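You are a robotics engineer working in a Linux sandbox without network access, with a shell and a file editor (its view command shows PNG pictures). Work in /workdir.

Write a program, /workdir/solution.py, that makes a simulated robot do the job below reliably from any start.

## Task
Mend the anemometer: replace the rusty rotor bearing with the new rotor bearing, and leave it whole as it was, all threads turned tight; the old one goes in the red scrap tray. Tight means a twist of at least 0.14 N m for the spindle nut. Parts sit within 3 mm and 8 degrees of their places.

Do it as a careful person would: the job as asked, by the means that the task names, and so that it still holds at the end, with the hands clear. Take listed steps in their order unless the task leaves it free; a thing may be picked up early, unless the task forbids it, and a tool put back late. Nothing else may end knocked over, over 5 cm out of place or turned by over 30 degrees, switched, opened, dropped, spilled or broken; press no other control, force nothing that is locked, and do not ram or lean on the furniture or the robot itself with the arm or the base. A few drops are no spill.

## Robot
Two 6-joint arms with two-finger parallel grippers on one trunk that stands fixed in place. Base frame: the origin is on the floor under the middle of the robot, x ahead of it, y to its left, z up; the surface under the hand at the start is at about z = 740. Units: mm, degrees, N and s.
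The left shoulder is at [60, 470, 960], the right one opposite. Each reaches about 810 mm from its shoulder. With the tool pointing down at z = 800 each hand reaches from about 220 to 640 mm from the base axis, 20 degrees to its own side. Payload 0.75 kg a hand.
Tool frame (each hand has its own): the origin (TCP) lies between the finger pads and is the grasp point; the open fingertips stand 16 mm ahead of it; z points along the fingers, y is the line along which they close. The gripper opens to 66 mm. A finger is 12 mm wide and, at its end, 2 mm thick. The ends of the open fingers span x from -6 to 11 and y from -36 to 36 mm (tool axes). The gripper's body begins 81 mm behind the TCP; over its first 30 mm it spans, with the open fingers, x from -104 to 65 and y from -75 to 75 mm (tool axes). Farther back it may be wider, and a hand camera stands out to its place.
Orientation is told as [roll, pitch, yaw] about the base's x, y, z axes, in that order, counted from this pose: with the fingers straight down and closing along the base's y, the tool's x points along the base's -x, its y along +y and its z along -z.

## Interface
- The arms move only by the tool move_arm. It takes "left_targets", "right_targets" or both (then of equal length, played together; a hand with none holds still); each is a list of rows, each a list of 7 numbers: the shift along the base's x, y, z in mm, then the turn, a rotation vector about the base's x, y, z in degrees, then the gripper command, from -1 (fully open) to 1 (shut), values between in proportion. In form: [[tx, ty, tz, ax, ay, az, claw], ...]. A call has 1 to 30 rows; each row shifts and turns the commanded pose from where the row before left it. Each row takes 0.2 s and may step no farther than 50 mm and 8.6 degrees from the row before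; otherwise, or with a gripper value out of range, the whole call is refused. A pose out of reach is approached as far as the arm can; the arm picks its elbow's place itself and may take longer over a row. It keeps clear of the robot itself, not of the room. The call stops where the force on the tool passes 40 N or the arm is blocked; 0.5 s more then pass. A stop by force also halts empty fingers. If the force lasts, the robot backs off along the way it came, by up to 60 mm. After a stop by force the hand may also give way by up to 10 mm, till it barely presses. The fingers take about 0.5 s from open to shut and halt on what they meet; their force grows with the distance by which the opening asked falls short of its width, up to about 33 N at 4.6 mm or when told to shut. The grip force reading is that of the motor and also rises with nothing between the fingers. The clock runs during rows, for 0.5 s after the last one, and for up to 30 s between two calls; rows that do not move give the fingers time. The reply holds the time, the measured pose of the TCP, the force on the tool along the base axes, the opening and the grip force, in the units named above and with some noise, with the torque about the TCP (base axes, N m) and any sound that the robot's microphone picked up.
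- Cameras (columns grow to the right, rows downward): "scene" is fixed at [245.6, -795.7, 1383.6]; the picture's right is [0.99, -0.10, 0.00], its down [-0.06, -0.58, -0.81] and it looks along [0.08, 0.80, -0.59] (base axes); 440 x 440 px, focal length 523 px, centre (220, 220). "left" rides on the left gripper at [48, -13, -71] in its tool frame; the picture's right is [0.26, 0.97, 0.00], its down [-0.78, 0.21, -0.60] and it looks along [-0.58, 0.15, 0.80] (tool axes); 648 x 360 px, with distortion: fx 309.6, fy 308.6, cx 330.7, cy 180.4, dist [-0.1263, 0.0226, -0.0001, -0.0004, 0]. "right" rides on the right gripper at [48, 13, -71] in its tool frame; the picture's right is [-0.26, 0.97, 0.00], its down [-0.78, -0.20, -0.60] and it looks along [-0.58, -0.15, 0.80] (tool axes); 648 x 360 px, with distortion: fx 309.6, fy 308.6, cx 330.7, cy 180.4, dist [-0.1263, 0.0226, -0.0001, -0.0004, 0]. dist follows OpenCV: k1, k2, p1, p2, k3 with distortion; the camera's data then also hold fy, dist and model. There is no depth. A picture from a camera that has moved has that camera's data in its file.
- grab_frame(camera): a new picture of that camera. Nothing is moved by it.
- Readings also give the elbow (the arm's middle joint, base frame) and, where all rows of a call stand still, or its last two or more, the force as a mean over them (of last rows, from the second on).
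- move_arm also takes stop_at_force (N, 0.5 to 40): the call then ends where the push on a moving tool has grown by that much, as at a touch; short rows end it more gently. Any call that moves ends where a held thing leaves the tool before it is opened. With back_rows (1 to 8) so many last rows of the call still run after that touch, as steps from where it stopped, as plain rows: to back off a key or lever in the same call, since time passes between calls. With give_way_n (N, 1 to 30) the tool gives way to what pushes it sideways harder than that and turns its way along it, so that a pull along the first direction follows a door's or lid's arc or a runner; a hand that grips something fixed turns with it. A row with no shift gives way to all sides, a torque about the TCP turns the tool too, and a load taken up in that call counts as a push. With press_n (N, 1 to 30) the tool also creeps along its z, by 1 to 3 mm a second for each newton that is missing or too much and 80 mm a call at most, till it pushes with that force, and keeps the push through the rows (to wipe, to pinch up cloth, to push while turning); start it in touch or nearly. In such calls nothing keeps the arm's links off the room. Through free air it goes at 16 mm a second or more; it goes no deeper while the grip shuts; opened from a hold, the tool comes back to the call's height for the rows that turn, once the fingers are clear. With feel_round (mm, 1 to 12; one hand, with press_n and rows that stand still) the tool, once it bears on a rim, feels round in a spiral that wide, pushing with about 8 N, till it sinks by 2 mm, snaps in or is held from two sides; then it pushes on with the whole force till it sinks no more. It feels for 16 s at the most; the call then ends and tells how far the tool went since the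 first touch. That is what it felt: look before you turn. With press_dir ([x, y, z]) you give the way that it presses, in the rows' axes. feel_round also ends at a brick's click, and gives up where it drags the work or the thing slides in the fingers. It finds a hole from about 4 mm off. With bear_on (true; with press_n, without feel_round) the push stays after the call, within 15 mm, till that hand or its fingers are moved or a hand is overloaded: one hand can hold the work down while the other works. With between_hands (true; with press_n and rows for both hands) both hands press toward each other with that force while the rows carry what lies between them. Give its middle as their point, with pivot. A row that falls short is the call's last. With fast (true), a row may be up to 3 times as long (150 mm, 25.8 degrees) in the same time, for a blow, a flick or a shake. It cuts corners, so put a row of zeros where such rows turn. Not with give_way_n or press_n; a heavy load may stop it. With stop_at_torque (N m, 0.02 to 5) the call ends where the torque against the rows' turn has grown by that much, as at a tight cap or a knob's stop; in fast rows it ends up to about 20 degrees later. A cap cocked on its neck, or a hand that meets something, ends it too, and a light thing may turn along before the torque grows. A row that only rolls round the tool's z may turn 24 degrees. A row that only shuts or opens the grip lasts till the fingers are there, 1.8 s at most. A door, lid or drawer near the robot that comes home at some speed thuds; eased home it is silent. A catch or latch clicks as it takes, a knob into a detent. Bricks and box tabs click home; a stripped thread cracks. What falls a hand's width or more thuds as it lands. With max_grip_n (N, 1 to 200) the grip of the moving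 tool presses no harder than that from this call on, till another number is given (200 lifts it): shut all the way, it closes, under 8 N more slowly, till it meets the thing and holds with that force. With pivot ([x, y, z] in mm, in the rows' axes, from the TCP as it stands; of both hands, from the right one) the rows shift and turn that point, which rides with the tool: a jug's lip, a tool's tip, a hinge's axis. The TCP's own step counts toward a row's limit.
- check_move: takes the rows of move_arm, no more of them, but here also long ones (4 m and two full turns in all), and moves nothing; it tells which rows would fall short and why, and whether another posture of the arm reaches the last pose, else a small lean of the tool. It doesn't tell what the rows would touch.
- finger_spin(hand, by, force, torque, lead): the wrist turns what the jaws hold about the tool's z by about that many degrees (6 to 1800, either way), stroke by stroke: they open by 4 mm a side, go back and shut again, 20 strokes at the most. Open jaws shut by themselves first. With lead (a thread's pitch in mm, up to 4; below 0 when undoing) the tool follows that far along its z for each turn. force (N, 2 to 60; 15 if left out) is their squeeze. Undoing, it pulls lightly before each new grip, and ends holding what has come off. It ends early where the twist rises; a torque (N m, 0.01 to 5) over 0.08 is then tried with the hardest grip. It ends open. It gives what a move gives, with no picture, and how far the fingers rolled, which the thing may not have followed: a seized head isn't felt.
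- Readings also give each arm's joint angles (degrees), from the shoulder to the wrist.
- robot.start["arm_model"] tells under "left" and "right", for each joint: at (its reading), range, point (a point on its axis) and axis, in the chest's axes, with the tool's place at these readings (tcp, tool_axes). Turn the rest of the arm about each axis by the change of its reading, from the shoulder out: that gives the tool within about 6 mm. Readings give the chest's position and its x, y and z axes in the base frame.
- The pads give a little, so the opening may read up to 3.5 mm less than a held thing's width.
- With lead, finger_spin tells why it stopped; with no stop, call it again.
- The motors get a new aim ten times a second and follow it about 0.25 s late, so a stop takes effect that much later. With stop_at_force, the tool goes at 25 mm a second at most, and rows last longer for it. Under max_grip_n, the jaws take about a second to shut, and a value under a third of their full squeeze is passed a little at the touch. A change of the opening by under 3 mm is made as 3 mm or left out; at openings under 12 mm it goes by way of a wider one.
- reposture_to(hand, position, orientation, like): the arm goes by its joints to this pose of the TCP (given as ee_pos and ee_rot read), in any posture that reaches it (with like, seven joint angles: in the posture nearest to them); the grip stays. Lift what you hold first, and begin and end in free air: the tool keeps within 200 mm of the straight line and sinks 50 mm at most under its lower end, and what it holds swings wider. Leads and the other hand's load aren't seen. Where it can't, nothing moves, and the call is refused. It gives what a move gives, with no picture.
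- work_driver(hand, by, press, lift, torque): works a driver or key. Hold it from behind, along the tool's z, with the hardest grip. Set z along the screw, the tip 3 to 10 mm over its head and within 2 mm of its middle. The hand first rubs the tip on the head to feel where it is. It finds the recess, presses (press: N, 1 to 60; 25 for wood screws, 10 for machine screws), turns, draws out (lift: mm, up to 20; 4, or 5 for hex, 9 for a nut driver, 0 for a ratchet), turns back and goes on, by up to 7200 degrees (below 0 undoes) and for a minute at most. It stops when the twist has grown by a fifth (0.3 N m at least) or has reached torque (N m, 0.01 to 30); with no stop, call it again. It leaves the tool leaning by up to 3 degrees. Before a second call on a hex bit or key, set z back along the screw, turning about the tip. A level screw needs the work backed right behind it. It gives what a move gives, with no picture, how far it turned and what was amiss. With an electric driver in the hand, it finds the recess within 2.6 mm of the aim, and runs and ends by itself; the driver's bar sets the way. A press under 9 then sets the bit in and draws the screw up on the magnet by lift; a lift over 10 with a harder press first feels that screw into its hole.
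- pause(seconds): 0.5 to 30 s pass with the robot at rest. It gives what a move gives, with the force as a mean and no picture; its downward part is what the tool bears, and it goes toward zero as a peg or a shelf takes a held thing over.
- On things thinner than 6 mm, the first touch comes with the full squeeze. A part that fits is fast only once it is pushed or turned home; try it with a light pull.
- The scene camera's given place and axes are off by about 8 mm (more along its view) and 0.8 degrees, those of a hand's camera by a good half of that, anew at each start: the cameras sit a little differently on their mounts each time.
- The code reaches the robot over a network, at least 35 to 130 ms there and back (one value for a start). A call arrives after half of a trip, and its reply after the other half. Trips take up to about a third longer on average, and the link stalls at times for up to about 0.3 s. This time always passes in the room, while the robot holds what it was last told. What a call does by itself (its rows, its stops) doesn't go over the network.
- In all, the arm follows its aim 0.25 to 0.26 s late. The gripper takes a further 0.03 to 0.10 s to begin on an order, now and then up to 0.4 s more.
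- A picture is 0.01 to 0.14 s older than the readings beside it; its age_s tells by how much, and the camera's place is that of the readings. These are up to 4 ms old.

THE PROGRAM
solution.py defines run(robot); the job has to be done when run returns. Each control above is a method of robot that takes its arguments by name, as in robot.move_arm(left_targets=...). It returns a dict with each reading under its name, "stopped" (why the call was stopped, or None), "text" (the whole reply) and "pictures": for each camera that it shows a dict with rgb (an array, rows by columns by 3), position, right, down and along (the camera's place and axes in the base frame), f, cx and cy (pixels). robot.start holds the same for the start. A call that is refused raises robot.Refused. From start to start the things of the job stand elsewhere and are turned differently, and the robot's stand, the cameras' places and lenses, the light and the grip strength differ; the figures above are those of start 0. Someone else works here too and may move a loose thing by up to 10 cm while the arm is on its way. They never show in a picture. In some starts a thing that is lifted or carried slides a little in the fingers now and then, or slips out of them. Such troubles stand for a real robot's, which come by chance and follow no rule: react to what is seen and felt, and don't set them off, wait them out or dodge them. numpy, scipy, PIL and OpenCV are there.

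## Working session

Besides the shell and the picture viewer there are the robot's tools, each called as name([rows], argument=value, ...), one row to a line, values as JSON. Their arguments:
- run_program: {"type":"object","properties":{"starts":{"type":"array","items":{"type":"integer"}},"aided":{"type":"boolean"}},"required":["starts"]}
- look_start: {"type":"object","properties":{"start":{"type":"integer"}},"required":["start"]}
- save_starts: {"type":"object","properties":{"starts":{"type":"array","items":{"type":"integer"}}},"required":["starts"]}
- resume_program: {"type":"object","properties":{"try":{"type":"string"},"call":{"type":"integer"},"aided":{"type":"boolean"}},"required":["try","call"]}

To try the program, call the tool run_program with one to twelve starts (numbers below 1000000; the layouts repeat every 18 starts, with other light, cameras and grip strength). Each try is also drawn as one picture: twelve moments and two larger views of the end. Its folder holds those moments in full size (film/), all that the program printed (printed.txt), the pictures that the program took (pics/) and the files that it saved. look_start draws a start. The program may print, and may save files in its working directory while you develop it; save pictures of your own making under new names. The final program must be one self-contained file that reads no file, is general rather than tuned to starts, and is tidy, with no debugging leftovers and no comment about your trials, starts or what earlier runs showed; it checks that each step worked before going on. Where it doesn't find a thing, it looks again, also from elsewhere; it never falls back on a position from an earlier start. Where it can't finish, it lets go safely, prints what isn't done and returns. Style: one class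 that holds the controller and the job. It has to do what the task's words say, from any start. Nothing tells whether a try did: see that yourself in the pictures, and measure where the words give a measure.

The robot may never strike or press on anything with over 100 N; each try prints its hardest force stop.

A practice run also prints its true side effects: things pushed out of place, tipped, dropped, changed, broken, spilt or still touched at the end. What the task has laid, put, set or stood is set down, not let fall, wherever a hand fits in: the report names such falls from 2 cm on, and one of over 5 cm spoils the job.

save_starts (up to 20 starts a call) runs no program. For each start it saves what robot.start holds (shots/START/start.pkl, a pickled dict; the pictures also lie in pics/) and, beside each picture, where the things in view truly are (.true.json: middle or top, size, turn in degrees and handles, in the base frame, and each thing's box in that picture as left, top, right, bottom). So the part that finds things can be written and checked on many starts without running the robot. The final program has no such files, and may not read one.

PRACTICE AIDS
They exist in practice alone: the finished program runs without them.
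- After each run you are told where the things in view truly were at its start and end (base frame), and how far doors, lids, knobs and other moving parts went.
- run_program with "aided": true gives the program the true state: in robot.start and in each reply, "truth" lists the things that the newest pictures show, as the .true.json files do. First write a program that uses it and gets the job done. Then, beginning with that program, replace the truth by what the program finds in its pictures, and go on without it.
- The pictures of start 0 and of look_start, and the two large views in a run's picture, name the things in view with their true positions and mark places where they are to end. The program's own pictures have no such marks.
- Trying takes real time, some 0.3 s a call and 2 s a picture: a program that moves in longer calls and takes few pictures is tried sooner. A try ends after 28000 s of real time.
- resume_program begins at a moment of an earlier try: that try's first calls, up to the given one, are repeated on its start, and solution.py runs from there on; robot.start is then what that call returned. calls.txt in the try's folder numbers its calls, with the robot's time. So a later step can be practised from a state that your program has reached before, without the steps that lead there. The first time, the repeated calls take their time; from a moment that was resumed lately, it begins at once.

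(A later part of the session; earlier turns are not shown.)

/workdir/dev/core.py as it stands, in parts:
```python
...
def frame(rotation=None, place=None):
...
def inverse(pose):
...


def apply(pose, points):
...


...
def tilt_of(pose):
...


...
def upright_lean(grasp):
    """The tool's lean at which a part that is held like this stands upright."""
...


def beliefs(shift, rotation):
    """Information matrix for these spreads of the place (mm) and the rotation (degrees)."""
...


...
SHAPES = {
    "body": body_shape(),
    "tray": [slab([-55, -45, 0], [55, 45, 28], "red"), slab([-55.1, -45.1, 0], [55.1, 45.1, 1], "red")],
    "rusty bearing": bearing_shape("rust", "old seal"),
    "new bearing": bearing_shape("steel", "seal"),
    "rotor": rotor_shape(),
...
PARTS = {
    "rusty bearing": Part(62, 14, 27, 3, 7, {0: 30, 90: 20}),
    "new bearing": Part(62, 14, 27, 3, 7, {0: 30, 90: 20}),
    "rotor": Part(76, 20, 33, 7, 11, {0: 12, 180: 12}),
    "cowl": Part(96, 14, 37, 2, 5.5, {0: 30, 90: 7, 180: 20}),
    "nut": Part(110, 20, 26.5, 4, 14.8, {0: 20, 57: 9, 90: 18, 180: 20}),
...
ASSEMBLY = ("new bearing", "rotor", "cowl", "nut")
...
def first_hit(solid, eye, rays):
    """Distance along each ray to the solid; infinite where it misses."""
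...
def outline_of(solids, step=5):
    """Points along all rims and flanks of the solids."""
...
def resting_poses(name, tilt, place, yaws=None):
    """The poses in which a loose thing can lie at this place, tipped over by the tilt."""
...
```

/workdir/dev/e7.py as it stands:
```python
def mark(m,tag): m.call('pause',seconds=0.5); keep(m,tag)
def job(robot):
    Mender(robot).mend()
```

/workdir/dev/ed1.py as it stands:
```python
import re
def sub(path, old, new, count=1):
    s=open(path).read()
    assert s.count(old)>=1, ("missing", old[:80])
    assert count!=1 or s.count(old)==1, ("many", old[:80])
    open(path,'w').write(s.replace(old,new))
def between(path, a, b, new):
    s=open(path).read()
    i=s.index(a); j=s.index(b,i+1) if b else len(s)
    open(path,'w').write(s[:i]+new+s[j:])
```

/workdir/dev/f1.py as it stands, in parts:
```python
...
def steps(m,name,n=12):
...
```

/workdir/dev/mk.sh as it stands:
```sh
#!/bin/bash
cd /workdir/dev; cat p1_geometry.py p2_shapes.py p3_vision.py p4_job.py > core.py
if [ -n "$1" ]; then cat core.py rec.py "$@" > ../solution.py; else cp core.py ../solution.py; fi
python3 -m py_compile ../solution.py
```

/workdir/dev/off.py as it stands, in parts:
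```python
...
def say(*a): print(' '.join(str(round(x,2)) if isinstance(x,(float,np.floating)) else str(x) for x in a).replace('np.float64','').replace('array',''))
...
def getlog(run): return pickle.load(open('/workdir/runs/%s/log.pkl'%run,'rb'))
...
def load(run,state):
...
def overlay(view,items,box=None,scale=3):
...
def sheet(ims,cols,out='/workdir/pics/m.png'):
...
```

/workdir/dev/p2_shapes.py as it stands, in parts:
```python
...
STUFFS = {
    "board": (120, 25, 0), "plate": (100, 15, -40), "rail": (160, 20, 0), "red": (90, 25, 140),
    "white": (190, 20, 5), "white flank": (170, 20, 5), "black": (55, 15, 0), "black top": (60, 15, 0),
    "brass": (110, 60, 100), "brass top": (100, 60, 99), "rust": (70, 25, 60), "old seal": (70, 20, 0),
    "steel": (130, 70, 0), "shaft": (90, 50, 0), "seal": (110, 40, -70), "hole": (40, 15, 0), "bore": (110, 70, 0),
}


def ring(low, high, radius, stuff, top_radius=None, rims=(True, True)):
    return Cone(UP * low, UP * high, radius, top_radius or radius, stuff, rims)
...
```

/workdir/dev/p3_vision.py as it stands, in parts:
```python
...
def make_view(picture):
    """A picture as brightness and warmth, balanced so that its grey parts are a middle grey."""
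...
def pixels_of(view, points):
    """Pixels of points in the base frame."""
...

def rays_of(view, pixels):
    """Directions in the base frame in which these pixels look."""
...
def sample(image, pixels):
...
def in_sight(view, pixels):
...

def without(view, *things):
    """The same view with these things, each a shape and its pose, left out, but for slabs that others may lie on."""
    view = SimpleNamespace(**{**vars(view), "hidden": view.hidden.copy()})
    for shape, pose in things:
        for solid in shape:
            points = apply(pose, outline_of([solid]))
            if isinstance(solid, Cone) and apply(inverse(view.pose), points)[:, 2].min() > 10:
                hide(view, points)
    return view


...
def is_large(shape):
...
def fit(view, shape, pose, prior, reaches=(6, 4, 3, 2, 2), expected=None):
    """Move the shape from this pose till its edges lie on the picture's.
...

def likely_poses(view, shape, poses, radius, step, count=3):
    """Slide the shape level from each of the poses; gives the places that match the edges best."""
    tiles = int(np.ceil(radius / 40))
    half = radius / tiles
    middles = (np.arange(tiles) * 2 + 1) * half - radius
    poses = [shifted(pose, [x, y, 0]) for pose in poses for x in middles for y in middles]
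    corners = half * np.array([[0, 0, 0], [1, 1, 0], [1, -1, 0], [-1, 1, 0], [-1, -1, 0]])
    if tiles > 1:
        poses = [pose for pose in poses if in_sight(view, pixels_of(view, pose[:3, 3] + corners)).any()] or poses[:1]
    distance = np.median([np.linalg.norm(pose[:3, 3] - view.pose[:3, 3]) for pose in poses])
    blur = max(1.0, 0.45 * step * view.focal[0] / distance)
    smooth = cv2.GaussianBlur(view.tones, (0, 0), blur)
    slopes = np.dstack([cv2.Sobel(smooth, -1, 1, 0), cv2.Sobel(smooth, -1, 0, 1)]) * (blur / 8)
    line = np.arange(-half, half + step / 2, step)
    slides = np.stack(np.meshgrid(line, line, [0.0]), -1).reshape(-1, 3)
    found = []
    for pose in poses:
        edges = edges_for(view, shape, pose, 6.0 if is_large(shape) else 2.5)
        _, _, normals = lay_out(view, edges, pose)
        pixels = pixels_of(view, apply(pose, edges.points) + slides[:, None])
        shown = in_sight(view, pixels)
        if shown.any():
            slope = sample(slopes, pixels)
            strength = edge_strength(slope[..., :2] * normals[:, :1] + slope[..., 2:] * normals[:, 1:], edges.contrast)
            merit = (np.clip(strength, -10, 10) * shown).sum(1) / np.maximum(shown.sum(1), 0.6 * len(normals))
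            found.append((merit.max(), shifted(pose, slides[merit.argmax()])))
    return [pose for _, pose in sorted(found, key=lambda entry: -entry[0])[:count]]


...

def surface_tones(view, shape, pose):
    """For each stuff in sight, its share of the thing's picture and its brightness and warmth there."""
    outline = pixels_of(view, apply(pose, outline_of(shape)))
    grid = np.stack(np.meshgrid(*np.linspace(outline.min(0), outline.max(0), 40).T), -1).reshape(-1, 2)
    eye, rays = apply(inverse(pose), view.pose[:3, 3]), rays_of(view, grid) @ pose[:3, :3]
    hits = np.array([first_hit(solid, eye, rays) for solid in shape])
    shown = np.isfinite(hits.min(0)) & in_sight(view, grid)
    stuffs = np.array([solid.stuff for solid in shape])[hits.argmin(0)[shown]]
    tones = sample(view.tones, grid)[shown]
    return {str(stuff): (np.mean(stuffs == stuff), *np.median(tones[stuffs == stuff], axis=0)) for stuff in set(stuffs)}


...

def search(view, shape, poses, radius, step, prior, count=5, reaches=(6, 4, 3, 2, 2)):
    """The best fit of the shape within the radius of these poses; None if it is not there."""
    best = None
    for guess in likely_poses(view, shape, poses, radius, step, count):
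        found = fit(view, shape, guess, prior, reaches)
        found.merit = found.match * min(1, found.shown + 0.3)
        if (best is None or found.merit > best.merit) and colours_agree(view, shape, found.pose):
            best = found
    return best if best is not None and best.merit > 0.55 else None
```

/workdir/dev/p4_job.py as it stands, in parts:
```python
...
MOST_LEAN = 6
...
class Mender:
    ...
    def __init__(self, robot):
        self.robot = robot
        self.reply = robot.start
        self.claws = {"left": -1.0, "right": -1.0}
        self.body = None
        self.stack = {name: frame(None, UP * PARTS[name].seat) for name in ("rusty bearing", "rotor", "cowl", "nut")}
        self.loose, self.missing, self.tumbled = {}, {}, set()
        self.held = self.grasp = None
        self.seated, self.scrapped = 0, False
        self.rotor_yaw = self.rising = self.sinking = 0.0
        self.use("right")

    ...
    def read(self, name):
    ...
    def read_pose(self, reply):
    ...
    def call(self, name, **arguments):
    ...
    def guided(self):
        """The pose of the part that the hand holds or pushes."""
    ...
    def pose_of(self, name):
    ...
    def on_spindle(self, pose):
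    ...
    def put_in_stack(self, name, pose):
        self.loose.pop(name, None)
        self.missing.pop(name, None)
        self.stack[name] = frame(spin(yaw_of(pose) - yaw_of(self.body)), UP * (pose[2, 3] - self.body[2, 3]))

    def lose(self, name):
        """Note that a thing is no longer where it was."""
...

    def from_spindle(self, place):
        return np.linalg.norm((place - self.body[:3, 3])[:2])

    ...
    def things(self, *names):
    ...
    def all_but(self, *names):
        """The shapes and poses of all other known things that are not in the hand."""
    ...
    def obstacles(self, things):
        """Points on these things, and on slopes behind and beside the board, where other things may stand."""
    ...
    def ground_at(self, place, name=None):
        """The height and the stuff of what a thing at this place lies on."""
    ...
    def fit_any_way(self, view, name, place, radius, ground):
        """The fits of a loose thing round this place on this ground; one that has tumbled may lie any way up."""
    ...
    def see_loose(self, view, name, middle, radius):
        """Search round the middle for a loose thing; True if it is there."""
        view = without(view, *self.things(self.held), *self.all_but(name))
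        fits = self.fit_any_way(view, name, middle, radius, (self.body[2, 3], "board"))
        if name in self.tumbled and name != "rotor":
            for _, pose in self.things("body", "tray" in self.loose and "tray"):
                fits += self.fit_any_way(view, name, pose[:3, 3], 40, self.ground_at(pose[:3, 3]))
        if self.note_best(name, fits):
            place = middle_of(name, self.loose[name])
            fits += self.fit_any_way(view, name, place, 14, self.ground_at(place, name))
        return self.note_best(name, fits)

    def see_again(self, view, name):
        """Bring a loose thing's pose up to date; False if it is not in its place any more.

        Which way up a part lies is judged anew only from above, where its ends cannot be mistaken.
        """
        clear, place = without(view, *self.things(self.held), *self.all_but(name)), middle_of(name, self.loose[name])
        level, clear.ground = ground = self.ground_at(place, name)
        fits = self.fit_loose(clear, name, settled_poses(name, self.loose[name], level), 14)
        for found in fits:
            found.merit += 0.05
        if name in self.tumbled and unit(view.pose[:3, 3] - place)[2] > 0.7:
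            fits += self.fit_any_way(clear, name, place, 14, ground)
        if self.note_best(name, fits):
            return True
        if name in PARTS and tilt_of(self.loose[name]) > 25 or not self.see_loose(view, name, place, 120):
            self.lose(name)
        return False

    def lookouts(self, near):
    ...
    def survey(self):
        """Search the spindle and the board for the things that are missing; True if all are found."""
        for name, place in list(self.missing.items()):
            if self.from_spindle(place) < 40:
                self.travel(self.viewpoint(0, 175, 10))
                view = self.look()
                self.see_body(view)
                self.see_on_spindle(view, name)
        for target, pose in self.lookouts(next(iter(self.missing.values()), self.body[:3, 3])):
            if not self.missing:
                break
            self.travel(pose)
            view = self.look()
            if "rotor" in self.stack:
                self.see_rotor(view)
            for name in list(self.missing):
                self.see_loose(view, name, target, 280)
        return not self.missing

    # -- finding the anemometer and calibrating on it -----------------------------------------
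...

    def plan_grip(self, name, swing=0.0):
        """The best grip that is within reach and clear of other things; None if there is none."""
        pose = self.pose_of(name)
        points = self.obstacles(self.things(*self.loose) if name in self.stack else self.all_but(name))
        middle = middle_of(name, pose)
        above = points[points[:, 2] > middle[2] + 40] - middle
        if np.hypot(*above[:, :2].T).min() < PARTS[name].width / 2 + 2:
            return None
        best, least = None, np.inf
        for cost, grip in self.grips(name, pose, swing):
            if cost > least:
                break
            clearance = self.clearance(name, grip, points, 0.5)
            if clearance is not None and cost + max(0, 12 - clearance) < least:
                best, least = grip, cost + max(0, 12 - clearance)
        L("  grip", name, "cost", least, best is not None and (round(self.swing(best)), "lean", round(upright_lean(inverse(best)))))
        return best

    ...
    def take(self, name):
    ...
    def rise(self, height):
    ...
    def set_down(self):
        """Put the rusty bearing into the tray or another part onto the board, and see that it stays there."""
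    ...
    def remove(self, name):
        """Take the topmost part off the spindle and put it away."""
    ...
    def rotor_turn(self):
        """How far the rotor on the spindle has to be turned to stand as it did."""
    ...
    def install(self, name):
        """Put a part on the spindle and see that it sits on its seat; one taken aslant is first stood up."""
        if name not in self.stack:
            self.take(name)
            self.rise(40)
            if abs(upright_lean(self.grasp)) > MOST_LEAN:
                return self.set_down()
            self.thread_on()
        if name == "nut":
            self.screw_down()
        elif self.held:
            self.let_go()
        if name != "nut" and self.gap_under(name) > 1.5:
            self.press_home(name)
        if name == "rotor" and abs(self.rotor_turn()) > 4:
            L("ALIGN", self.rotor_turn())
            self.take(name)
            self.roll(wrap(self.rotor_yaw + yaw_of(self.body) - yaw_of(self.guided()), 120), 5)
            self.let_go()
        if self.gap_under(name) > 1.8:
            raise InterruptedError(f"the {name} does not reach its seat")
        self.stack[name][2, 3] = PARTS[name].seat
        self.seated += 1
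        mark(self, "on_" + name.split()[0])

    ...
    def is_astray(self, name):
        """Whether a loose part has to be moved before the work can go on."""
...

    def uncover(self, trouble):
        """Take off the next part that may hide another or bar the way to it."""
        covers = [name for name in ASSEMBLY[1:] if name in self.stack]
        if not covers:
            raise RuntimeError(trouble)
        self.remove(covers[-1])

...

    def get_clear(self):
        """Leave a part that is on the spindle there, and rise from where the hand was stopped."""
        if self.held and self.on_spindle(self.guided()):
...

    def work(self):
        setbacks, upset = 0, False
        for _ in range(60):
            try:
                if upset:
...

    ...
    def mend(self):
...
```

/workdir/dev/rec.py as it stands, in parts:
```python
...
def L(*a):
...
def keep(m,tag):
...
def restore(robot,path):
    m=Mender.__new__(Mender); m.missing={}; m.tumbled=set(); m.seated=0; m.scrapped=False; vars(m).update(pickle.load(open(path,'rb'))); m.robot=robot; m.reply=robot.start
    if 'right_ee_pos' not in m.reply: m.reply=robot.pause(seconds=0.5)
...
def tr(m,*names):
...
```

View /workdir/runs/044_start13/film.png

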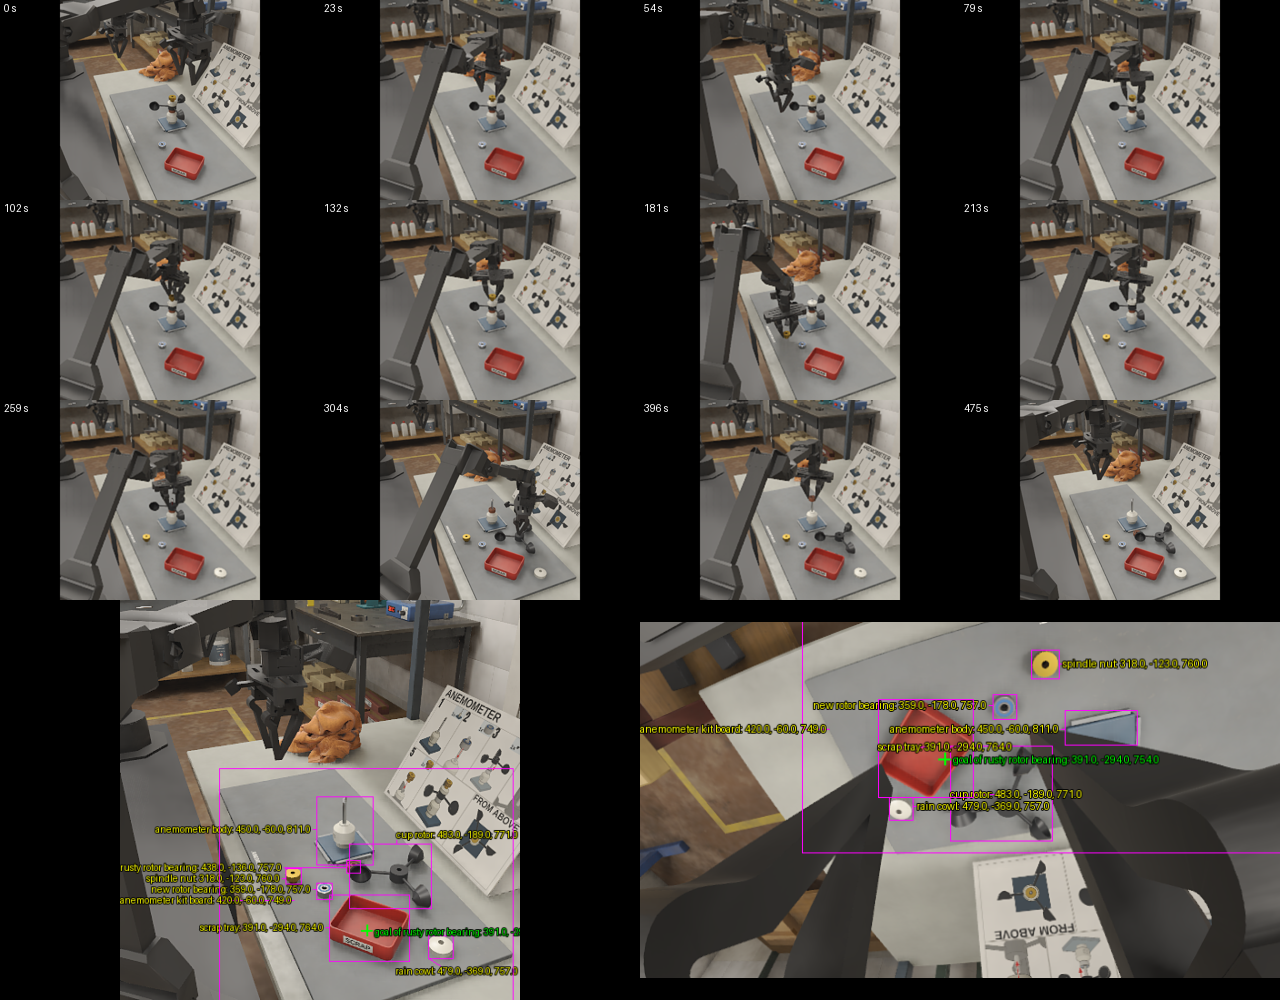

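```bash
cd /workdir/dev; cat > t33.py <<'E'
from off import *
import collections,glob
def rgbs(view,shape,pose):
    outline = pixels_of(view, apply(pose, outline_of(shape)))
    grid = np.stack(np.meshgrid(*np.linspace(outline.min(0), outline.max(0), 40).T), -1).reshape(-1, 2)
    eye, rays = apply(inverse(pose), view.pose[:3, 3]), rays_of(view, grid) @ pose[:3, :3]
    hits = np.array([first_hit(solid, eye, rays) for solid in shape])
    shown = np.isfinite(hits.min(0)) & in_sight(view, grid)
    stuffs = np.array([solid.stuff for solid in shape])[hits.argmin(0)[shown]]
    t = sample(view.rgb, grid)[shown]
    return {str(s):np.median(t[stuffs==s],0) for s in set(stuffs) if (stuffs==s).sum()>40}
D=collections.defaultdict(list)
for run in [p.split('/')[-1] for p in sorted(glob.glob('/workdir/runs/04[34]_*'))]:
    try: m,views=load(run,run+'/state_off_rusty')
    except Exception: continue
    k=int([l for l in open('/workdir/runs/%s/dbg.txt'%run) if l.startswith('KEEP off_rusty')][0].split()[-1])
    for v in views:
        if not k-40<v.i<k+140: continue
        for name in m.loose:
            if name=='rotor' or name=='rusty bearing' and v.i<k-4: continue
            if np.linalg.norm(m.loose[name][:3,3]-v.pose[:3,3])>330: continue
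            v.ground='red' if name=='rusty bearing' else 'board'
            f=fit(v,SHAPES[name],m.loose[name],beliefs([3,3,1],[1,1,5]))
            if f.match>0.6 and f.shown>0.7:
                for s,c in rgbs(v,SHAPES[name],f.pose).items(): D[s].append([c.mean(),c[0]-c[2],c[1]-c[2],(c[1]-c[2])/max(5,abs(c[0]-c[2])),(c[0]-c[2])/c.mean(),f.match])
for s,a in D.items():
    a=np.array(a); print(s,len(a)); print(np.percentile(a,[0,10,50,90,100],axis=0).T)
E
python3 t33.py
```

```text
white 46
[[163.88 168.58 175.52 188.21 196.14]
 [ -0.84   1.18   9.75  11.94  15.25]
 [ -2.17   0.09   6.38   7.8   10.83]
 [ -0.43   0.02   0.61   0.74   0.8 ]
 [ -0.01   0.01   0.05   0.07   0.08]
 [  0.65   0.76   0.96   0.99   1.  ]]
bore 45
[[ 51.14  57.14  85.9   95.   104.73]
 [  3.4    4.44   9.26  12.01  14.82]
 [  1.27   3.39   6.35   8.83   9.55]
 [  0.25   0.56   0.69   0.8    0.87]
 [  0.05   0.07   0.11   0.18   0.21]
 [  0.65   0.76   0.96   0.99   1.  ]]
white flank 46
[[ 75.03  81.54 116.12 124.02 137.01]
 [ -1.08   2.52   7.36  10.81  11.92]
 [ -1.61   1.07   4.98   6.76   7.83]
 [ -0.32   0.17   0.62   0.77   0.82]
 [ -0.01   0.02   0.06   0.11   0.14]
 [  0.65   0.76   0.96   0.99   1.  ]]
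rust 26
[[34.96 52.06 68.86 87.   95.94]
 [27.97 38.26 44.92 58.38 59.58]
 [ 4.3   6.57 10.34 16.04 18.81]
 [ 0.15  0.17  0.24  0.29  0.32]
 [ 0.54  0.62  0.68  0.77  0.8 ]
 [ 0.66  0.73  0.82  0.91  0.93]]
old seal 26
[[50.92 54.41 62.7  74.07 75.  ]
 [ 9.74 11.41 17.29 26.86 30.28]
 [ 1.34  2.22  5.19  7.86  8.52]
 [ 0.14  0.19  0.28  0.32  0.37]
 [ 0.17  0.22  0.28  0.39  0.41]
 [ 0.66  0.73  0.82  0.91  0.93]]
hole 68
[[19.24 25.43 35.23 55.51 79.11]
 [-1.95  1.77 18.48 40.66 77.86]
 [-2.9   0.86  4.76 25.45 48.62]
 [-0.58  0.17  0.26  0.63  0.72]
 [-0.03  0.05  0.55  1.1   1.34]
 [ 0.66  0.76  0.88  0.97  1.  ]]
seal 24
[[ 97.37  98.14 116.23 126.72 142.95]
 [-78.07 -74.79 -69.06 -56.3  -36.85]
 [-44.61 -40.19 -38.33 -32.61 -24.66]
 [ -0.7   -0.63  -0.56  -0.53  -0.5 ]
 [ -0.68  -0.67  -0.6   -0.49  -0.26]
 [  0.78   0.82   0.88   0.92   0.95]]
steel 24
[[ 80.24  81.23 119.01 140.8  159.46]
 [-16.34  -9.75  -6.42  -2.07   1.67]
 [-12.    -8.7   -4.99  -1.16   0.26]
 [ -1.01  -0.91  -0.8   -0.21   0.05]
 [ -0.12  -0.08  -0.06  -0.02   0.02]
 [  0.78   0.82   0.88   0.92   0.95]]
brass top 18
[[ 59.56  63.86 137.78 223.67 236.37]
 [ 14.43  26.33  80.34 104.8  116.36]
 [ 11.04  30.48  57.03  81.57  86.67]
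 [  0.64   0.64   0.74   0.89   1.18]
 [  0.06   0.12   0.74   1.     1.03]
 [  0.75   0.77   0.95   1.     1.  ]]
brass 18
[[54.06 54.73 59.4  68.35 73.23]
 [41.85 44.62 50.76 57.63 61.06]
 [27.77 29.14 34.3  37.35 38.2 ]
 [ 0.6   0.62  0.67  0.69  0.7 ]
 [ 0.59  0.73  0.89  0.93  0.97]
 [ 0.75  0.77  0.95  1.    1.  ]]
red 3
[[67.54 68.14 70.53 71.6  71.87]
 [77.99 78.68 81.45 82.72 83.04]
 [ 5.16  5.17  5.19  5.53  5.62]
 [ 0.06  0.06  0.07  0.07  0.07]
 [ 1.15  1.15  1.15  1.16  1.16]
 [ 0.81  0.82  0.85  0.87  0.88]]
```

```bash
cd /workdir/dev; cat > t34.py <<'E'
exec(open('t33.py').read().split('D=coll')[0])
D=collections.defaultdict(list)
for run in [p.split('/')[-1] for p in sorted(glob.glob('/workdir/runs/04[34]_*'))]:
    m,views=load(run,run+'/state_ready')
    for v in views[3:12]:
        for sh,pose in ((SHAPES['body'],m.body),(SHAPES['tray'],m.loose['tray'])):
            if in_sight(v,pixels_of(v,pose[None,:3,3])).all():
                for s,c in rgbs(v,sh,pose).items():
                    if s in('red','plate'): D[s].append([c.mean(),c[0]-c[2],(c[1]-c[2])/(c[0]-c[2]),(c[0]-c[2])/c.mean()])
    v=make_view(dec(getlog(run)[0][2]['pictures']['scene']))
    for sh,pose in ((SHAPES['body'],m.body),(SHAPES['tray'],m.loose['tray'])):
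        for s,c in rgbs(v,sh,pose).items():
            if s in('red','plate'): D['scene '+s].append([c.mean(),c[0]-c[2],(c[1]-c[2])/(c[0]-c[2]),(c[0]-c[2])/c.mean()])
for s,a in D.items():
    a=np.array(a); print(s,len(a)); print(np.percentile(a,[0,3,10,50,90,97,100],axis=0).T)
E
python3 t34.py
```

```text
plate 112
[[ 81.65  85.91  89.73  95.28 102.36 103.51 107.74]
 [-27.09 -26.24 -24.33 -21.24 -11.83  -1.78   1.69]
 [-58.27   0.26   0.48   0.52   0.57   0.63  11.48]
 [ -0.29  -0.27  -0.26  -0.22  -0.14  -0.02   0.02]]
red 48
[[ 56.82  62.11  71.3   81.87  98.37 106.25 107.67]
 [ 46.82  49.38  52.42  75.82  84.    86.54  86.94]
 [ -0.01   0.04   0.05   0.08   0.1    0.11   0.12]
 [  0.45   0.49   0.59   0.95   1.03   1.08   1.12]]
scene plate 14
[[ 85.65  86.06  88.13  95.1  107.68 109.65 110.05]
 [-27.57 -27.37 -26.64 -20.16  -8.55  -5.82  -5.17]
 [  0.41   0.42   0.44   0.52   0.67   0.68   0.69]
 [ -0.3   -0.3   -0.28  -0.21  -0.09  -0.06  -0.05]]
scene red 14
[[74.54 75.57 77.33 83.47 90.92 95.84 98.95]
 [ 5.43 17.16 38.02 53.42 72.53 77.3  79.55]
 [ 0.02  0.02  0.03  0.07  0.1   0.18  0.24]
 [ 0.07  0.21  0.43  0.69  0.89  0.94  0.96]]
```

```bash
cd /workdir/dev; python3 - <<'E'
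from ed1 import *
sub('p2_shapes.py','''"bore": (110, 70, 0),
}
''','''"bore": (110, 70, 0),
}
# Where green lies between blue (0) and red (1).
HUES = {"red": (-0.2, 0.3), "rust": (0.13, 0.5), "brass": (0.5, 1.3), "brass top": (0.5, 1.3)}
''')
between('p3_vision.py','def surface_tones(','def search(','''def surface_colours(view, shape, pose):
    """For each stuff in sight, its share of the thing's picture and its red, green and blue there."""
    outline = pixels_of(view, apply(pose, outline_of(shape)))
    grid = np.stack(np.meshgrid(*np.linspace(outline.min(0), outline.max(0), 40).T), -1).reshape(-1, 2)
    eye, rays = apply(inverse(pose), view.pose[:3, 3]), rays_of(view, grid) @ pose[:3, :3]
    hits = np.array([first_hit(solid, eye, rays) for solid in shape])
    shown = np.isfinite(hits.min(0)) & in_sight(view, grid)
    stuffs = np.array([solid.stuff for solid in shape])[hits.argmin(0)[shown]]
    rgb = sample(view.rgb, grid)[shown]
    return {str(stuff): (np.mean(stuffs == stuff), *np.median(rgb[stuffs == stuff], axis=0)) for stuff in set(stuffs)}


def colours_agree(view, shape, pose):
    """Whether the picture has the thing's colours at this pose; glare may whiten a metal."""
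    agreeing = 0
    for stuff, (share, red, green, blue) in surface_colours(view, shape, pose).items():
        usual, spread, warmth = STUFFS[stuff]
        bright, warm = (red + green + blue) / 3, red - blue
        if abs(warmth) > 20:
            low, high = HUES.get(stuff, (-np.inf, np.inf))
            glare = spread > 50 and bright > 160
            agreeing += share * (glare or 0.25 * min(1, bright / usual) < warm / warmth < 2.2 * bright / usual
                                 and low < (green - blue) / warm < high)
        else:
            agreeing += share * (abs(warm) < 15 + 0.1 * bright and (spread > 30 or 0.3 < bright / usual < 1.8))
    return agreeing > 0.75


''')
E
./mk.sh e7.py; cat > t35.py <<'E'
from off import *
run='044_start13'
m,views=load(run,run+'/state_off_rotor'); m.stack.pop('rusty bearing'); m.tumbled.add('rusty bearing')
ims=[]
for v in views:
    if v.i>301:
        say('view',v.i); m.loose.pop('rusty bearing',None); t=time.time()
        say(m.see_loose(v,'rusty bearing',v.pose[:3,3],280),time.time()-t)
        tp=frame(None,m.body[:3,3]+[-12,-76,0]); c=without(v,*m.all_but('rusty bearing')); f=fit(c,SHAPES['rusty bearing'],tp,beliefs([8,8,1.5],[1,1,10])); say('  true',f.match,f.shown)
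        v.raw=np.uint8(v.raw*np.where(c.hidden,0.7,1)[...,None])
        ims.append(overlay(c,[(SHAPES['rusty bearing'],f.pose)],scale=1) if 0 else v.raw[...,::-1])
sheet(ims,2)
E
python3 t35.py
```

```text
view 309
False 3.44
  true 0.88 0.51
view 312
False 3.57
  true 0.82 0.83
view 315
False 3.61
  true 0.84 0.13
view 318
False 3.66
  true 0.96 0.22
view 322
False 3.07
  true 0.0 0.0
view 330
False 3.79
  true 0.0 0.0
```

View /workdir/pics/m.png

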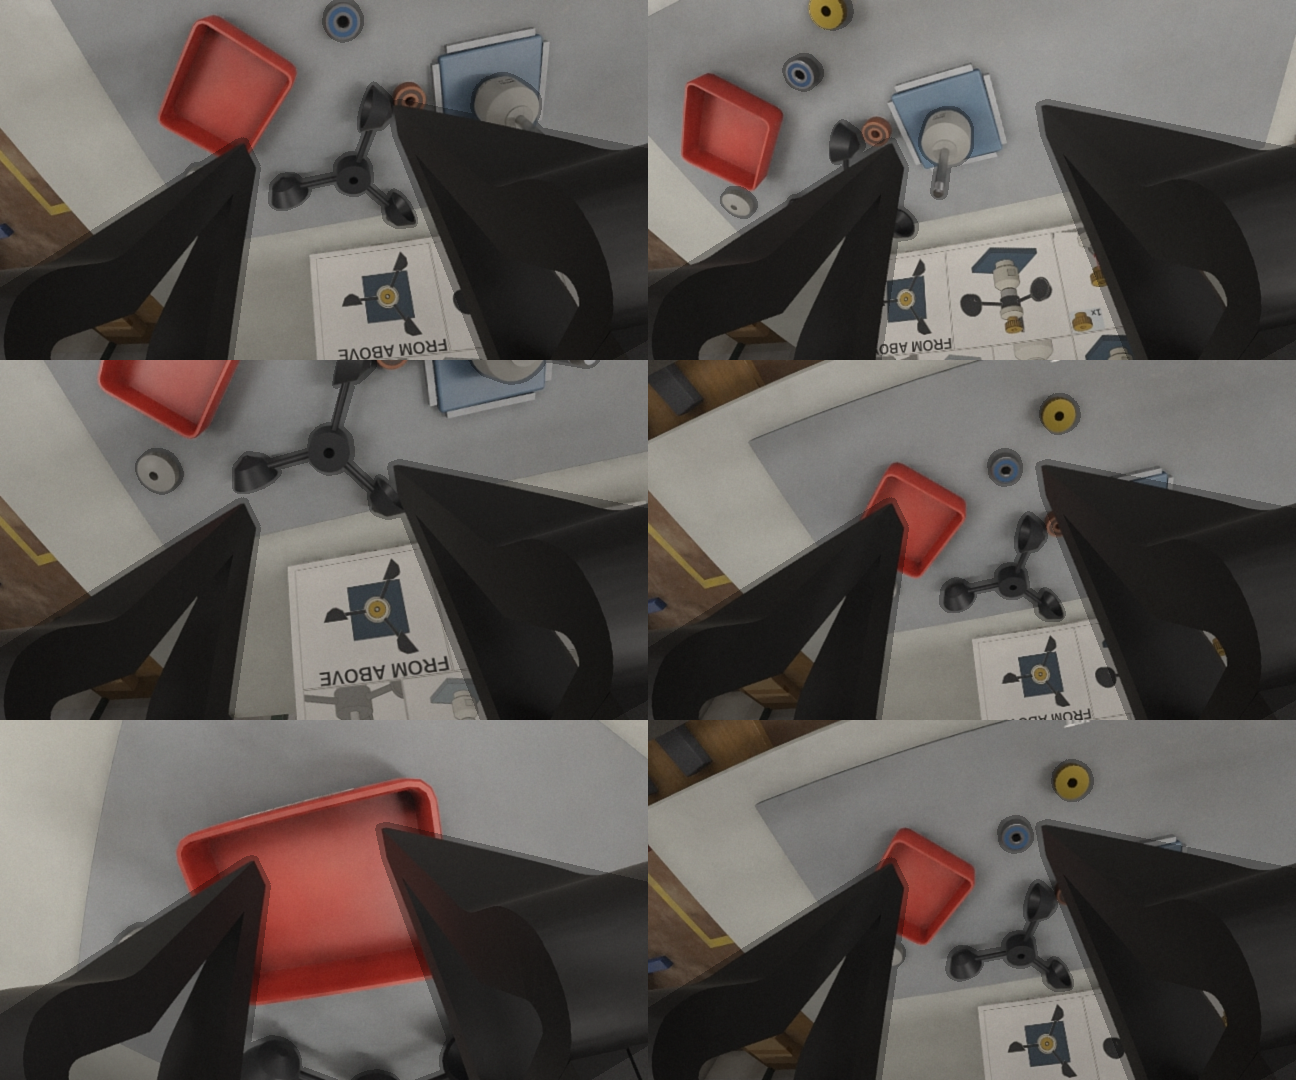

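```bash
cd /workdir/dev; python3 - <<'E'
from ed1 import *
P='p3_vision.py'
between(P,'def surface_colours(','def search(','''def colours_agree(view, shape, pose):
    """Whether the picture has the thing's colours at this pose."""
    points, stuffs = surface_points(view, shape, pose, 40)
    pixels = pixels_of(view, points)
    shown = in_sight(view, pixels)
    if not shown.any():
        return False
    colours, stuffs = sample(view.rgb, pixels[shown]), stuffs[shown]
    return sum(np.mean(stuffs == stuff) * looks_like(stuff, np.median(colours[stuffs == stuff], axis=0))
               for stuff in set(stuffs)) > 0.75


''')
sub(P,'''def likely_poses(''','''def surface_points(view, shape, pose, count):
    """Where a grid of sight lines meets the thing, and the stuff there."""
    outline = pixels_of(view, apply(pose, outline_of(shape, 10)))
    grid = np.stack(np.meshgrid(*np.linspace(outline.min(0), outline.max(0), count).T), -1).reshape(-1, 2)
    eye, rays = view.pose[:3, 3], rays_of(view, grid)
    hits = np.array([first_hit(solid, apply(inverse(pose), eye), rays @ pose[:3, :3]) for solid in shape])
    met = np.isfinite(hits.min(0))
    return eye + rays[met] * hits.min(0)[met, None], np.array([solid.stuff for solid in shape])[hits.argmin(0)[met]]


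def looks_like(stuff, colours):
    """Whether the stuff can have these colours; glare may whiten a metal."""
    (usual, spread, warmth), (red, green, blue) = STUFFS[stuff], np.moveaxis(colours, -1, 0)
    bright, warm = (red + green + blue) / 3, red - blue
    if abs(warmth) <= 20:
        return (np.abs(warm) < 15 + 0.1 * bright) & ((spread > 30) | (bright > 0.3 * usual) & (bright < 1.8 * usual))
    fits = (warm / warmth > 0.25 * np.minimum(1, bright / usual)) & (warm / warmth < 2.2 * bright / usual)
    if stuff in HUES:
        fits &= (green - blue > HUES[stuff][0] * warm) & (green - blue < HUES[stuff][1] * warm)
    return fits | (spread > 50) & (bright > 160)


def colour_shares(view, shape, pose, slides):
    """For each slide from the pose, how much of the thing would have its right colour."""
    points, stuffs = surface_points(view, shape, pose, 8)
    right, seen = np.zeros(len(slides)), np.zeros(len(slides))
    for stuff in set(stuffs):
        pixels = pixels_of(view, points[stuffs == stuff] + slides[:, None])
        shown = in_sight(view, pixels)
        right += (looks_like(stuff, sample(view.rgb, pixels)) & shown).sum(1)
        seen += shown.sum(1)
    return right / np.maximum(seen, 1)


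def likely_poses(''')
sub(P,'''            found.append((merit.max(), ''','''            if isinstance(shape, list) and not is_large(shape):
                merit *= np.clip(colour_shares(view, shape, pose, slides), 0.1, 0.6)
            found.append((merit.max(), ''')
sub(P,'''def without(view, *things):
    """The same view with these things, each a shape and its pose, left out, but for slabs that others may lie on."""''','''def without(view, *things, kinds=(Cone,)):
    """The same view with these things, each a shape and its pose, left out; slabs stay, as parts may lie on them."""''')
sub(P,'isinstance(solid, Cone) and apply(inverse(view.pose)','isinstance(solid, kinds) and apply(inverse(view.pose)')
E
./mk.sh e7.py; python3 t35.py; git diff --stat 2>/dev/null | tail -1; cat t24.py | head -40; cat t30.py | head -30
```

```text
view 309
False 4.97
  true 0.88 0.51
view 312
False 5.04
  true 0.82 0.83
view 315
False 4.97
  true 0.84 0.13
view 318
False 4.83
  true 0.96 0.22
view 322
False 3.82
  true 0.0 0.0
view 330
False 4.96
  true 0.0 0.0
from off import *
import glob,os
NAMES={'spindle nut':'nut','rain cowl':'cowl','cup rotor':'rotor','new rotor bearing':'new bearing','rusty rotor bearing':'rusty bearing','scrap tray':'tray'}
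out=[]
core.L=lambda *a: out.append(' '.join(map(str,a)))
for run in sys.argv[1:]:
    m,views=load(run,run+'/state_ready')
    tray=m.loose.get('tray'); stack0=dict(m.stack)
    for v in views[8:22] if run.endswith('5') else views[8:]:
        h=v.tool[2,3]-m.body[2,3]
        if h<120 or not v.truth: continue
        T={NAMES[t['name']]:t for t in v.truth if t['name'] in NAMES}
        bt=[t for t in v.truth if t['name']=='anemometer body']
        if bt: shift=m.body[:3,3]-np.r_[bt[0]['centre'][:2],750]
        m.held=None; m.stack={n:p for n,p in stack0.items() if n in T and np.linalg.norm(np.array(T[n]['centre'][:2])-m.body[:2,3])<25 and T[n]['centre'][2]>800}
        for n,t in T.items():
            if n in('tray','rotor') or t['centre'][2]>775: continue
            c=np.array(t['centre'])+shift
            if not in_sight(v,pixels_of(v,c[None]))[0] or np.linalg.norm((c-v.tool[:3,3])[:2])>280: continue
            m.loose={'tray':tray}; t0=time.time(); del out[:]
            mid=np.r_[(v.tool[:3,3]-40*v.tool[:3,0])[:2],m.body[2,3]+12]
            m.tumbled={n} if n!='new bearing' or v.i%2 else set()
            ok=m.see_loose(v,n,mid,280)
            e=apply(m.loose[n],UP*PARTS[n].height/2)-c if ok else None
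            print(run,v.i,n,'tilt',t['tilt'],'h %.0f'%h,'err',e,'%.1fs'%(time.time()-t0),*[' '.join(x.split()[0]+'/'+x.split()[-1] for x in o.split('|')[1:])+' ;' for o in out])
from off import *
m,views=load('040_start1','040_start1/state_on_cowl')
views=[v for v in views if v.i>484][:12]; m.tumbled={'nut'}; m.loose.pop('nut'); ims=[]
for v in views:
    t=[t for t in v.truth if t['name']=='spindle nut']
    if not t: continue
    t=t[0]; print(v.i,t['centre'],t['yaw'],t['tilt'],'lean %.0f'%upright_lean(inverse(v.tool)))
    if t['centre'][2]<770 and m.see_loose(v,'nut',np.array(t['centre']),14): ims.append(overlay(v,[(SHAPES['nut'],m.loose['nut'])],(330,330),3))
sheet(ims[:8],4)
```

```bash
cd /workdir/dev; cat > t36.py <<'E'
from off import *
run='044_start13'
m,views=load(run,run+'/state_off_rotor'); m.stack.pop('rusty bearing'); m.tumbled.add('rusty bearing')
S=SHAPES['rusty bearing']
for v in views:
    if v.i in(309,312):
        tp=frame(None,m.body[:3,3]+[-12,-76,0]); c=without(v,*m.all_but('rusty bearing')); f=fit(c,S,tp,beliefs([8,8,1.5],[1,1,10])); say('  true',f.match,f.shown,f.pose[:3,3]-m.body[:3,3],colours_agree(c,S,f.pose))
        pts,st=surface_points(c,S,f.pose,40); px=pixels_of(c,pts); ok=in_sight(c,px); col=sample(c.rgb,px[ok]); st=st[ok]
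        for s in set(st): say(s,np.mean(st==s),np.median(col[st==s],0),looks_like(s,np.median(col[st==s],0)))
        say(colour_shares(c,S,f.pose,np.zeros((1,3))))
        for p in likely_poses(c,S,resting_poses('rusty bearing',0,[*v.pose[:2,3],m.body[2,3]]),280,3,6): say(p[:3,3]-m.body[:3,3])
E
python3 t36.py
```

```text
  true 0.88 0.51 [-12.48 -75.46   0.03] False
hole 0.09 [49.55 31.87 26.94] False
old seal 0.26 [82.3  65.59 58.73] False
rust 0.65 [107.    77.58  64.99] True
[0.83]
[-11.32 -77.02   0.06]
[ -8.32 -57.02   0.06]
[ -94.32 -128.02    0.06]
[ 154.68 -101.02    0.06]
[ -6.32 -83.02   0.06]
[-5.32 31.98  0.06]
  true 0.82 0.83 [-12.7  -76.1   -0.47] False
hole 0.11 [63.75 39.31 30.99] False
old seal 0.28 [79.78 61.11 53.51] False
rust 0.61 [99.78 73.41 62.28] True
[0.51]
[-11.88 -76.46   0.06]
[ -6.88 -70.46   0.06]
[ -8.88 -56.46   0.06]
[ 154.12 -121.46    0.06]
[-124.88  -70.46    0.06]
[ -6.88 -56.46   0.06]
```

```bash
cd /workdir/dev; python3 - <<'E'
from ed1 import *
P='p3_vision.py'
sub(P,'''def colour_shares(''','''def may_show(shape, stuff, colours):
    """Whether this stuff of the shape can have these colours; a grey one may be tinged by its neighbours."""
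    tinges = {solid.stuff for solid in shape if abs(STUFFS[solid.stuff][2]) > 20 >= abs(STUFFS[stuff][2])}
    return np.any([looks_like(other, colours) for other in (stuff, *tinges)], axis=0)


def colour_shares(''')
sub(P,'(looks_like(stuff, sample(view.rgb, pixels)) & shown)','(may_show(shape, stuff, sample(view.rgb, pixels)) & shown)')
sub(P,'* looks_like(stuff, np.median','* may_show(shape, stuff, np.median')
sub(P,'''def without(view, *things, kinds=(Cone,)):
    """The same view with these things, each a shape and its pose, left out; slabs stay, as parts may lie on them."""''','''def without(view, *things):
    """The same view with these things, each a shape and its pose, left out, but for slabs that others may lie on."""''')
sub(P,'isinstance(solid, kinds) and apply(inverse(view.pose)','isinstance(solid, Cone) and apply(inverse(view.pose)')

P='p4_job.py'
sub(P,'''        self.loose, self.missing, self.tumbled = {}, {}, set()
''','''        self.loose, self.missing, self.tumbled, self.decoys = {}, {}, set(), []
''')
sub(P,'''        view = without(view, *self.things(self.held), *self.all_but(name))
        fits = self.fit_any_way(view, name, middle''','''        view = without(view, *self.things(self.held), *self.all_but(name), *self.decoys)
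        fits = self.fit_any_way(view, name, middle''')
sub(P,'''        if name in PARTS and tilt_of(self.loose[name]) > 25 or not self.see_loose(view, name, place, 120):
            self.lose(name)
        return False
''','''        if name in PARTS and tilt_of(self.loose[name]) > 25 or not self.see_loose(view, name, place, 120):
            self.doubt(name)
        return False
''')
sub(P,'''    def from_spindle(self, place):''','''    def doubt(self, name):
        """Note that what was taken for a loose thing is not it, so that the next search passes it over."""
        self.decoys += self.things(name)
        self.lose(name)

    def from_spindle(self, place):''')
sub(P,'''            for name in list(self.missing):
                self.see_loose(view, name, target, 280)
        return not self.missing
''','''            for name in list(self.missing):
                self.see_loose(view, name, target, 280)
        return not self.missing
''')
sub(P,'''        self.loose.pop(name, None)
        self.held = name
''','''        self.loose.pop(name, None)
        self.held, self.decoys = name, []
''')
sub(P,'''    def plan_grip(self, name, swing=0.0):
        """The best grip that is within reach and clear of other things; None if there is none."""
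        pose = self.pose_of(name)
        points = self.obstacles(self.things(*self.loose) if name in self.stack else self.all_but(name))
''','''    def plan_grip(self, name, swing=0.0, gone=()):
        """The best grip that is within reach and clear of other things, but for those gone; None if there is none."""
        pose = self.pose_of(name)
        points = self.obstacles(self.things(*self.loose) if name in self.stack else self.all_but(name, *gone))
''')
sub(P,'''        if name not in self.stack:
            self.take(name)
            self.rise(40)
            if abs(upright_lean(self.grasp)) > MOST_LEAN:
                return self.set_down()
''','''        if name not in self.stack:
            self.fetch(name)
            if self.held != name or abs(upright_lean(self.grasp)) > MOST_LEAN:
                return
''')
between(P,'    def uncover(self, trouble):','    def get_clear(self):','''    def covers(self):
        """The parts on the spindle that overhang the board, or have to come off before those that do."""
        return [name for name in ASSEMBLY[1:] if name in self.stack]

    def fetch(self, name):
        """Lift a loose part, or else a part that bars the way to it."""
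        place = self.loose[name][:3, 3]
        others = sorted(set(self.loose) - {name, "tray"}, key=lambda n: np.linalg.norm(self.loose[n][:3, 3] - place))
        for choice in [name] + [other for other in others if np.linalg.norm(self.loose[other][:3, 3] - place) < 140]:
            if self.plan_grip(name, gone=[choice]) is not None and self.plan_grip(choice) is not None:
                self.take(choice)
                return self.rise(40)
        if self.covers() and self.plan_grip(name, gone=self.covers() + others) is not None:
            return self.remove(self.covers()[-1])
        if name == "rusty bearing" and self.ground_at(place)[1] == "red":
            self.scrapped = True
        else:
            self.doubt(name)

    def find_missing(self):
        """Search everywhere, also where something was passed over, and at last under the rotor."""
        doubted = bool(self.decoys)
        if self.survey():
            return
        self.decoys = []
        if doubted and self.survey():
            return
        if not self.covers():
            raise RuntimeError("cannot find the " + " and the ".join(self.missing))
        self.remove(self.covers()[-1])

    def step(self):
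        """Do what the state of the work calls for next."""
        if self.held:
            return self.set_down()
        if self.missing:
            return self.find_missing()
        if "rotor" in self.loose and tilt_of(self.loose["rotor"]) > 90:
            raise RuntimeError("the rotor lies upside down")
        astray = [name for name in PARTS if name in self.loose and self.is_astray(name)]
        if astray:
            return self.fetch(astray[0])
        if self.seated > 1 and "nut" not in self.stack and abs(self.rotor_turn()) > 7:
            self.seated = 1
        top = max(self.stack, key=lambda name: PARTS[name].seat, default=None)
        if top is not None and top not in ASSEMBLY[:self.seated + 1] or "rusty bearing" in self.stack:
            self.remove(top)
            return mark(self, "off_" + top.split()[0])
        return self.install(ASSEMBLY[self.seated])

''')
sub(P,'for _ in range(60):\n            try:','for _ in range(100):\n            try:')
sub('rec.py','m.seated=0;','m.decoys=[]; m.seated=0;')
sub('off.py','m.seated=0;','m.decoys=[]; m.seated=0;')
E
./mk.sh e7.py; python3 t35.py
```

```text
view 309
  loose rusty bearing 280 board 0.71 0.51 [-12.26 -75.52   7.1 ] tilt 0 to -61
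  loose rusty bearing 14 board 0.71 0.51 [-12.26 -75.52   7.1 ] tilt 0 to -61
True 4.73
  true 0.88 0.51
view 312
  loose rusty bearing 280 board 0.82 0.83 [-12.48 -76.16   6.58] tilt 0 to -92
  loose rusty bearing 14 board 0.82 0.83 [-12.49 -76.15   6.59] tilt 0 to -92
True 1.4
  true 0.82 0.83
view 315
False 4.58
  true 0.84 0.13
view 318
False 5.14
  true 0.96 0.22
view 322
False 3.92
  true 0.0 0.0
view 330
False 4.79
  true 0.0 0.0
```

```bash
cd /workdir/dev; cat > g1.py <<'E'
def mark(m,tag): m.call('pause',seconds=0.5); keep(m,tag)
KEYS={'nut':'nut','cowl':'cowl','rotor':'cup rotor','rusty bearing':'rusty','new bearing':'new rotor'}
class Clumsy(Mender):
    """practice only: lets each part fall once on its way off and once on its way on"""
    dropped=set(); rng=None
    def play(self,steps,**o):
        key=(self.held,self.scrapped and self.held!='rusty bearing')
        if Clumsy.rng is None: Clumsy.rng=np.random.default_rng(int(abs(self.robot.start['right_ee_pos'][0])*10)+SEED)
        length=sum(np.linalg.norm(s[:3]) for s in steps)
        if self.held and key not in self.dropped and length>60 and not self.on_spindle(self.guided()) and self.rng.random()<0.7:
            k=int(self.rng.integers(1,len(steps)))
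            self.dropped.add(key); name=self.held
            rows=[[*map(float,s[:3]),*map(float,np.degrees(s[3:])),1.0 if i<k else 0.2-PARTS[name].width/33] for i,s in enumerate(steps[:k+2])][:30]
            self.call('move_arm',**{self.hand+'_targets':rows}); self.aim=self.read_pose(self.reply); self.claws[self.hand]=rows[-1][-1]
            L('DROP',name,'#%d'%(len(self.robot.log)-1),self.guided()[:3,3]); self.lose(name); self.call('pause',seconds=3); tr(self,KEYS[name]); keep(self,'drop%d'%len(self.dropped))
            raise InterruptedError('dropped')
        return super().play(steps,**o)
SEED=1
def job(robot):
    Clumsy(robot).mend()
E
sed -i 's/^    def play(self,steps,\*\*o):/    def play(self,steps,**o):/' g1.py; ./mk.sh g1.py
cat > dr.sh <<'E'
#!/bin/bash
cd /workdir/runs; n=${1:-$(ls -d 0* | tail -1 | cut -c1-3)}
for d in ${n}_*; do echo "== $d"; awk '/^DROP/{print; n=NR} /^   T /&&NR==n+1{print} /^SETBACK/&&!/dropped/{print} /MISSED|OUT OF|NOT BARE|^RuntimeError|^[A-Za-z]*Error:|ALIGN/{print} /^KEEP on_/{print}' $d/dbg.txt | cut -c1-130; done
E
chmod +x dr.sh
```

```text
(no output)
```

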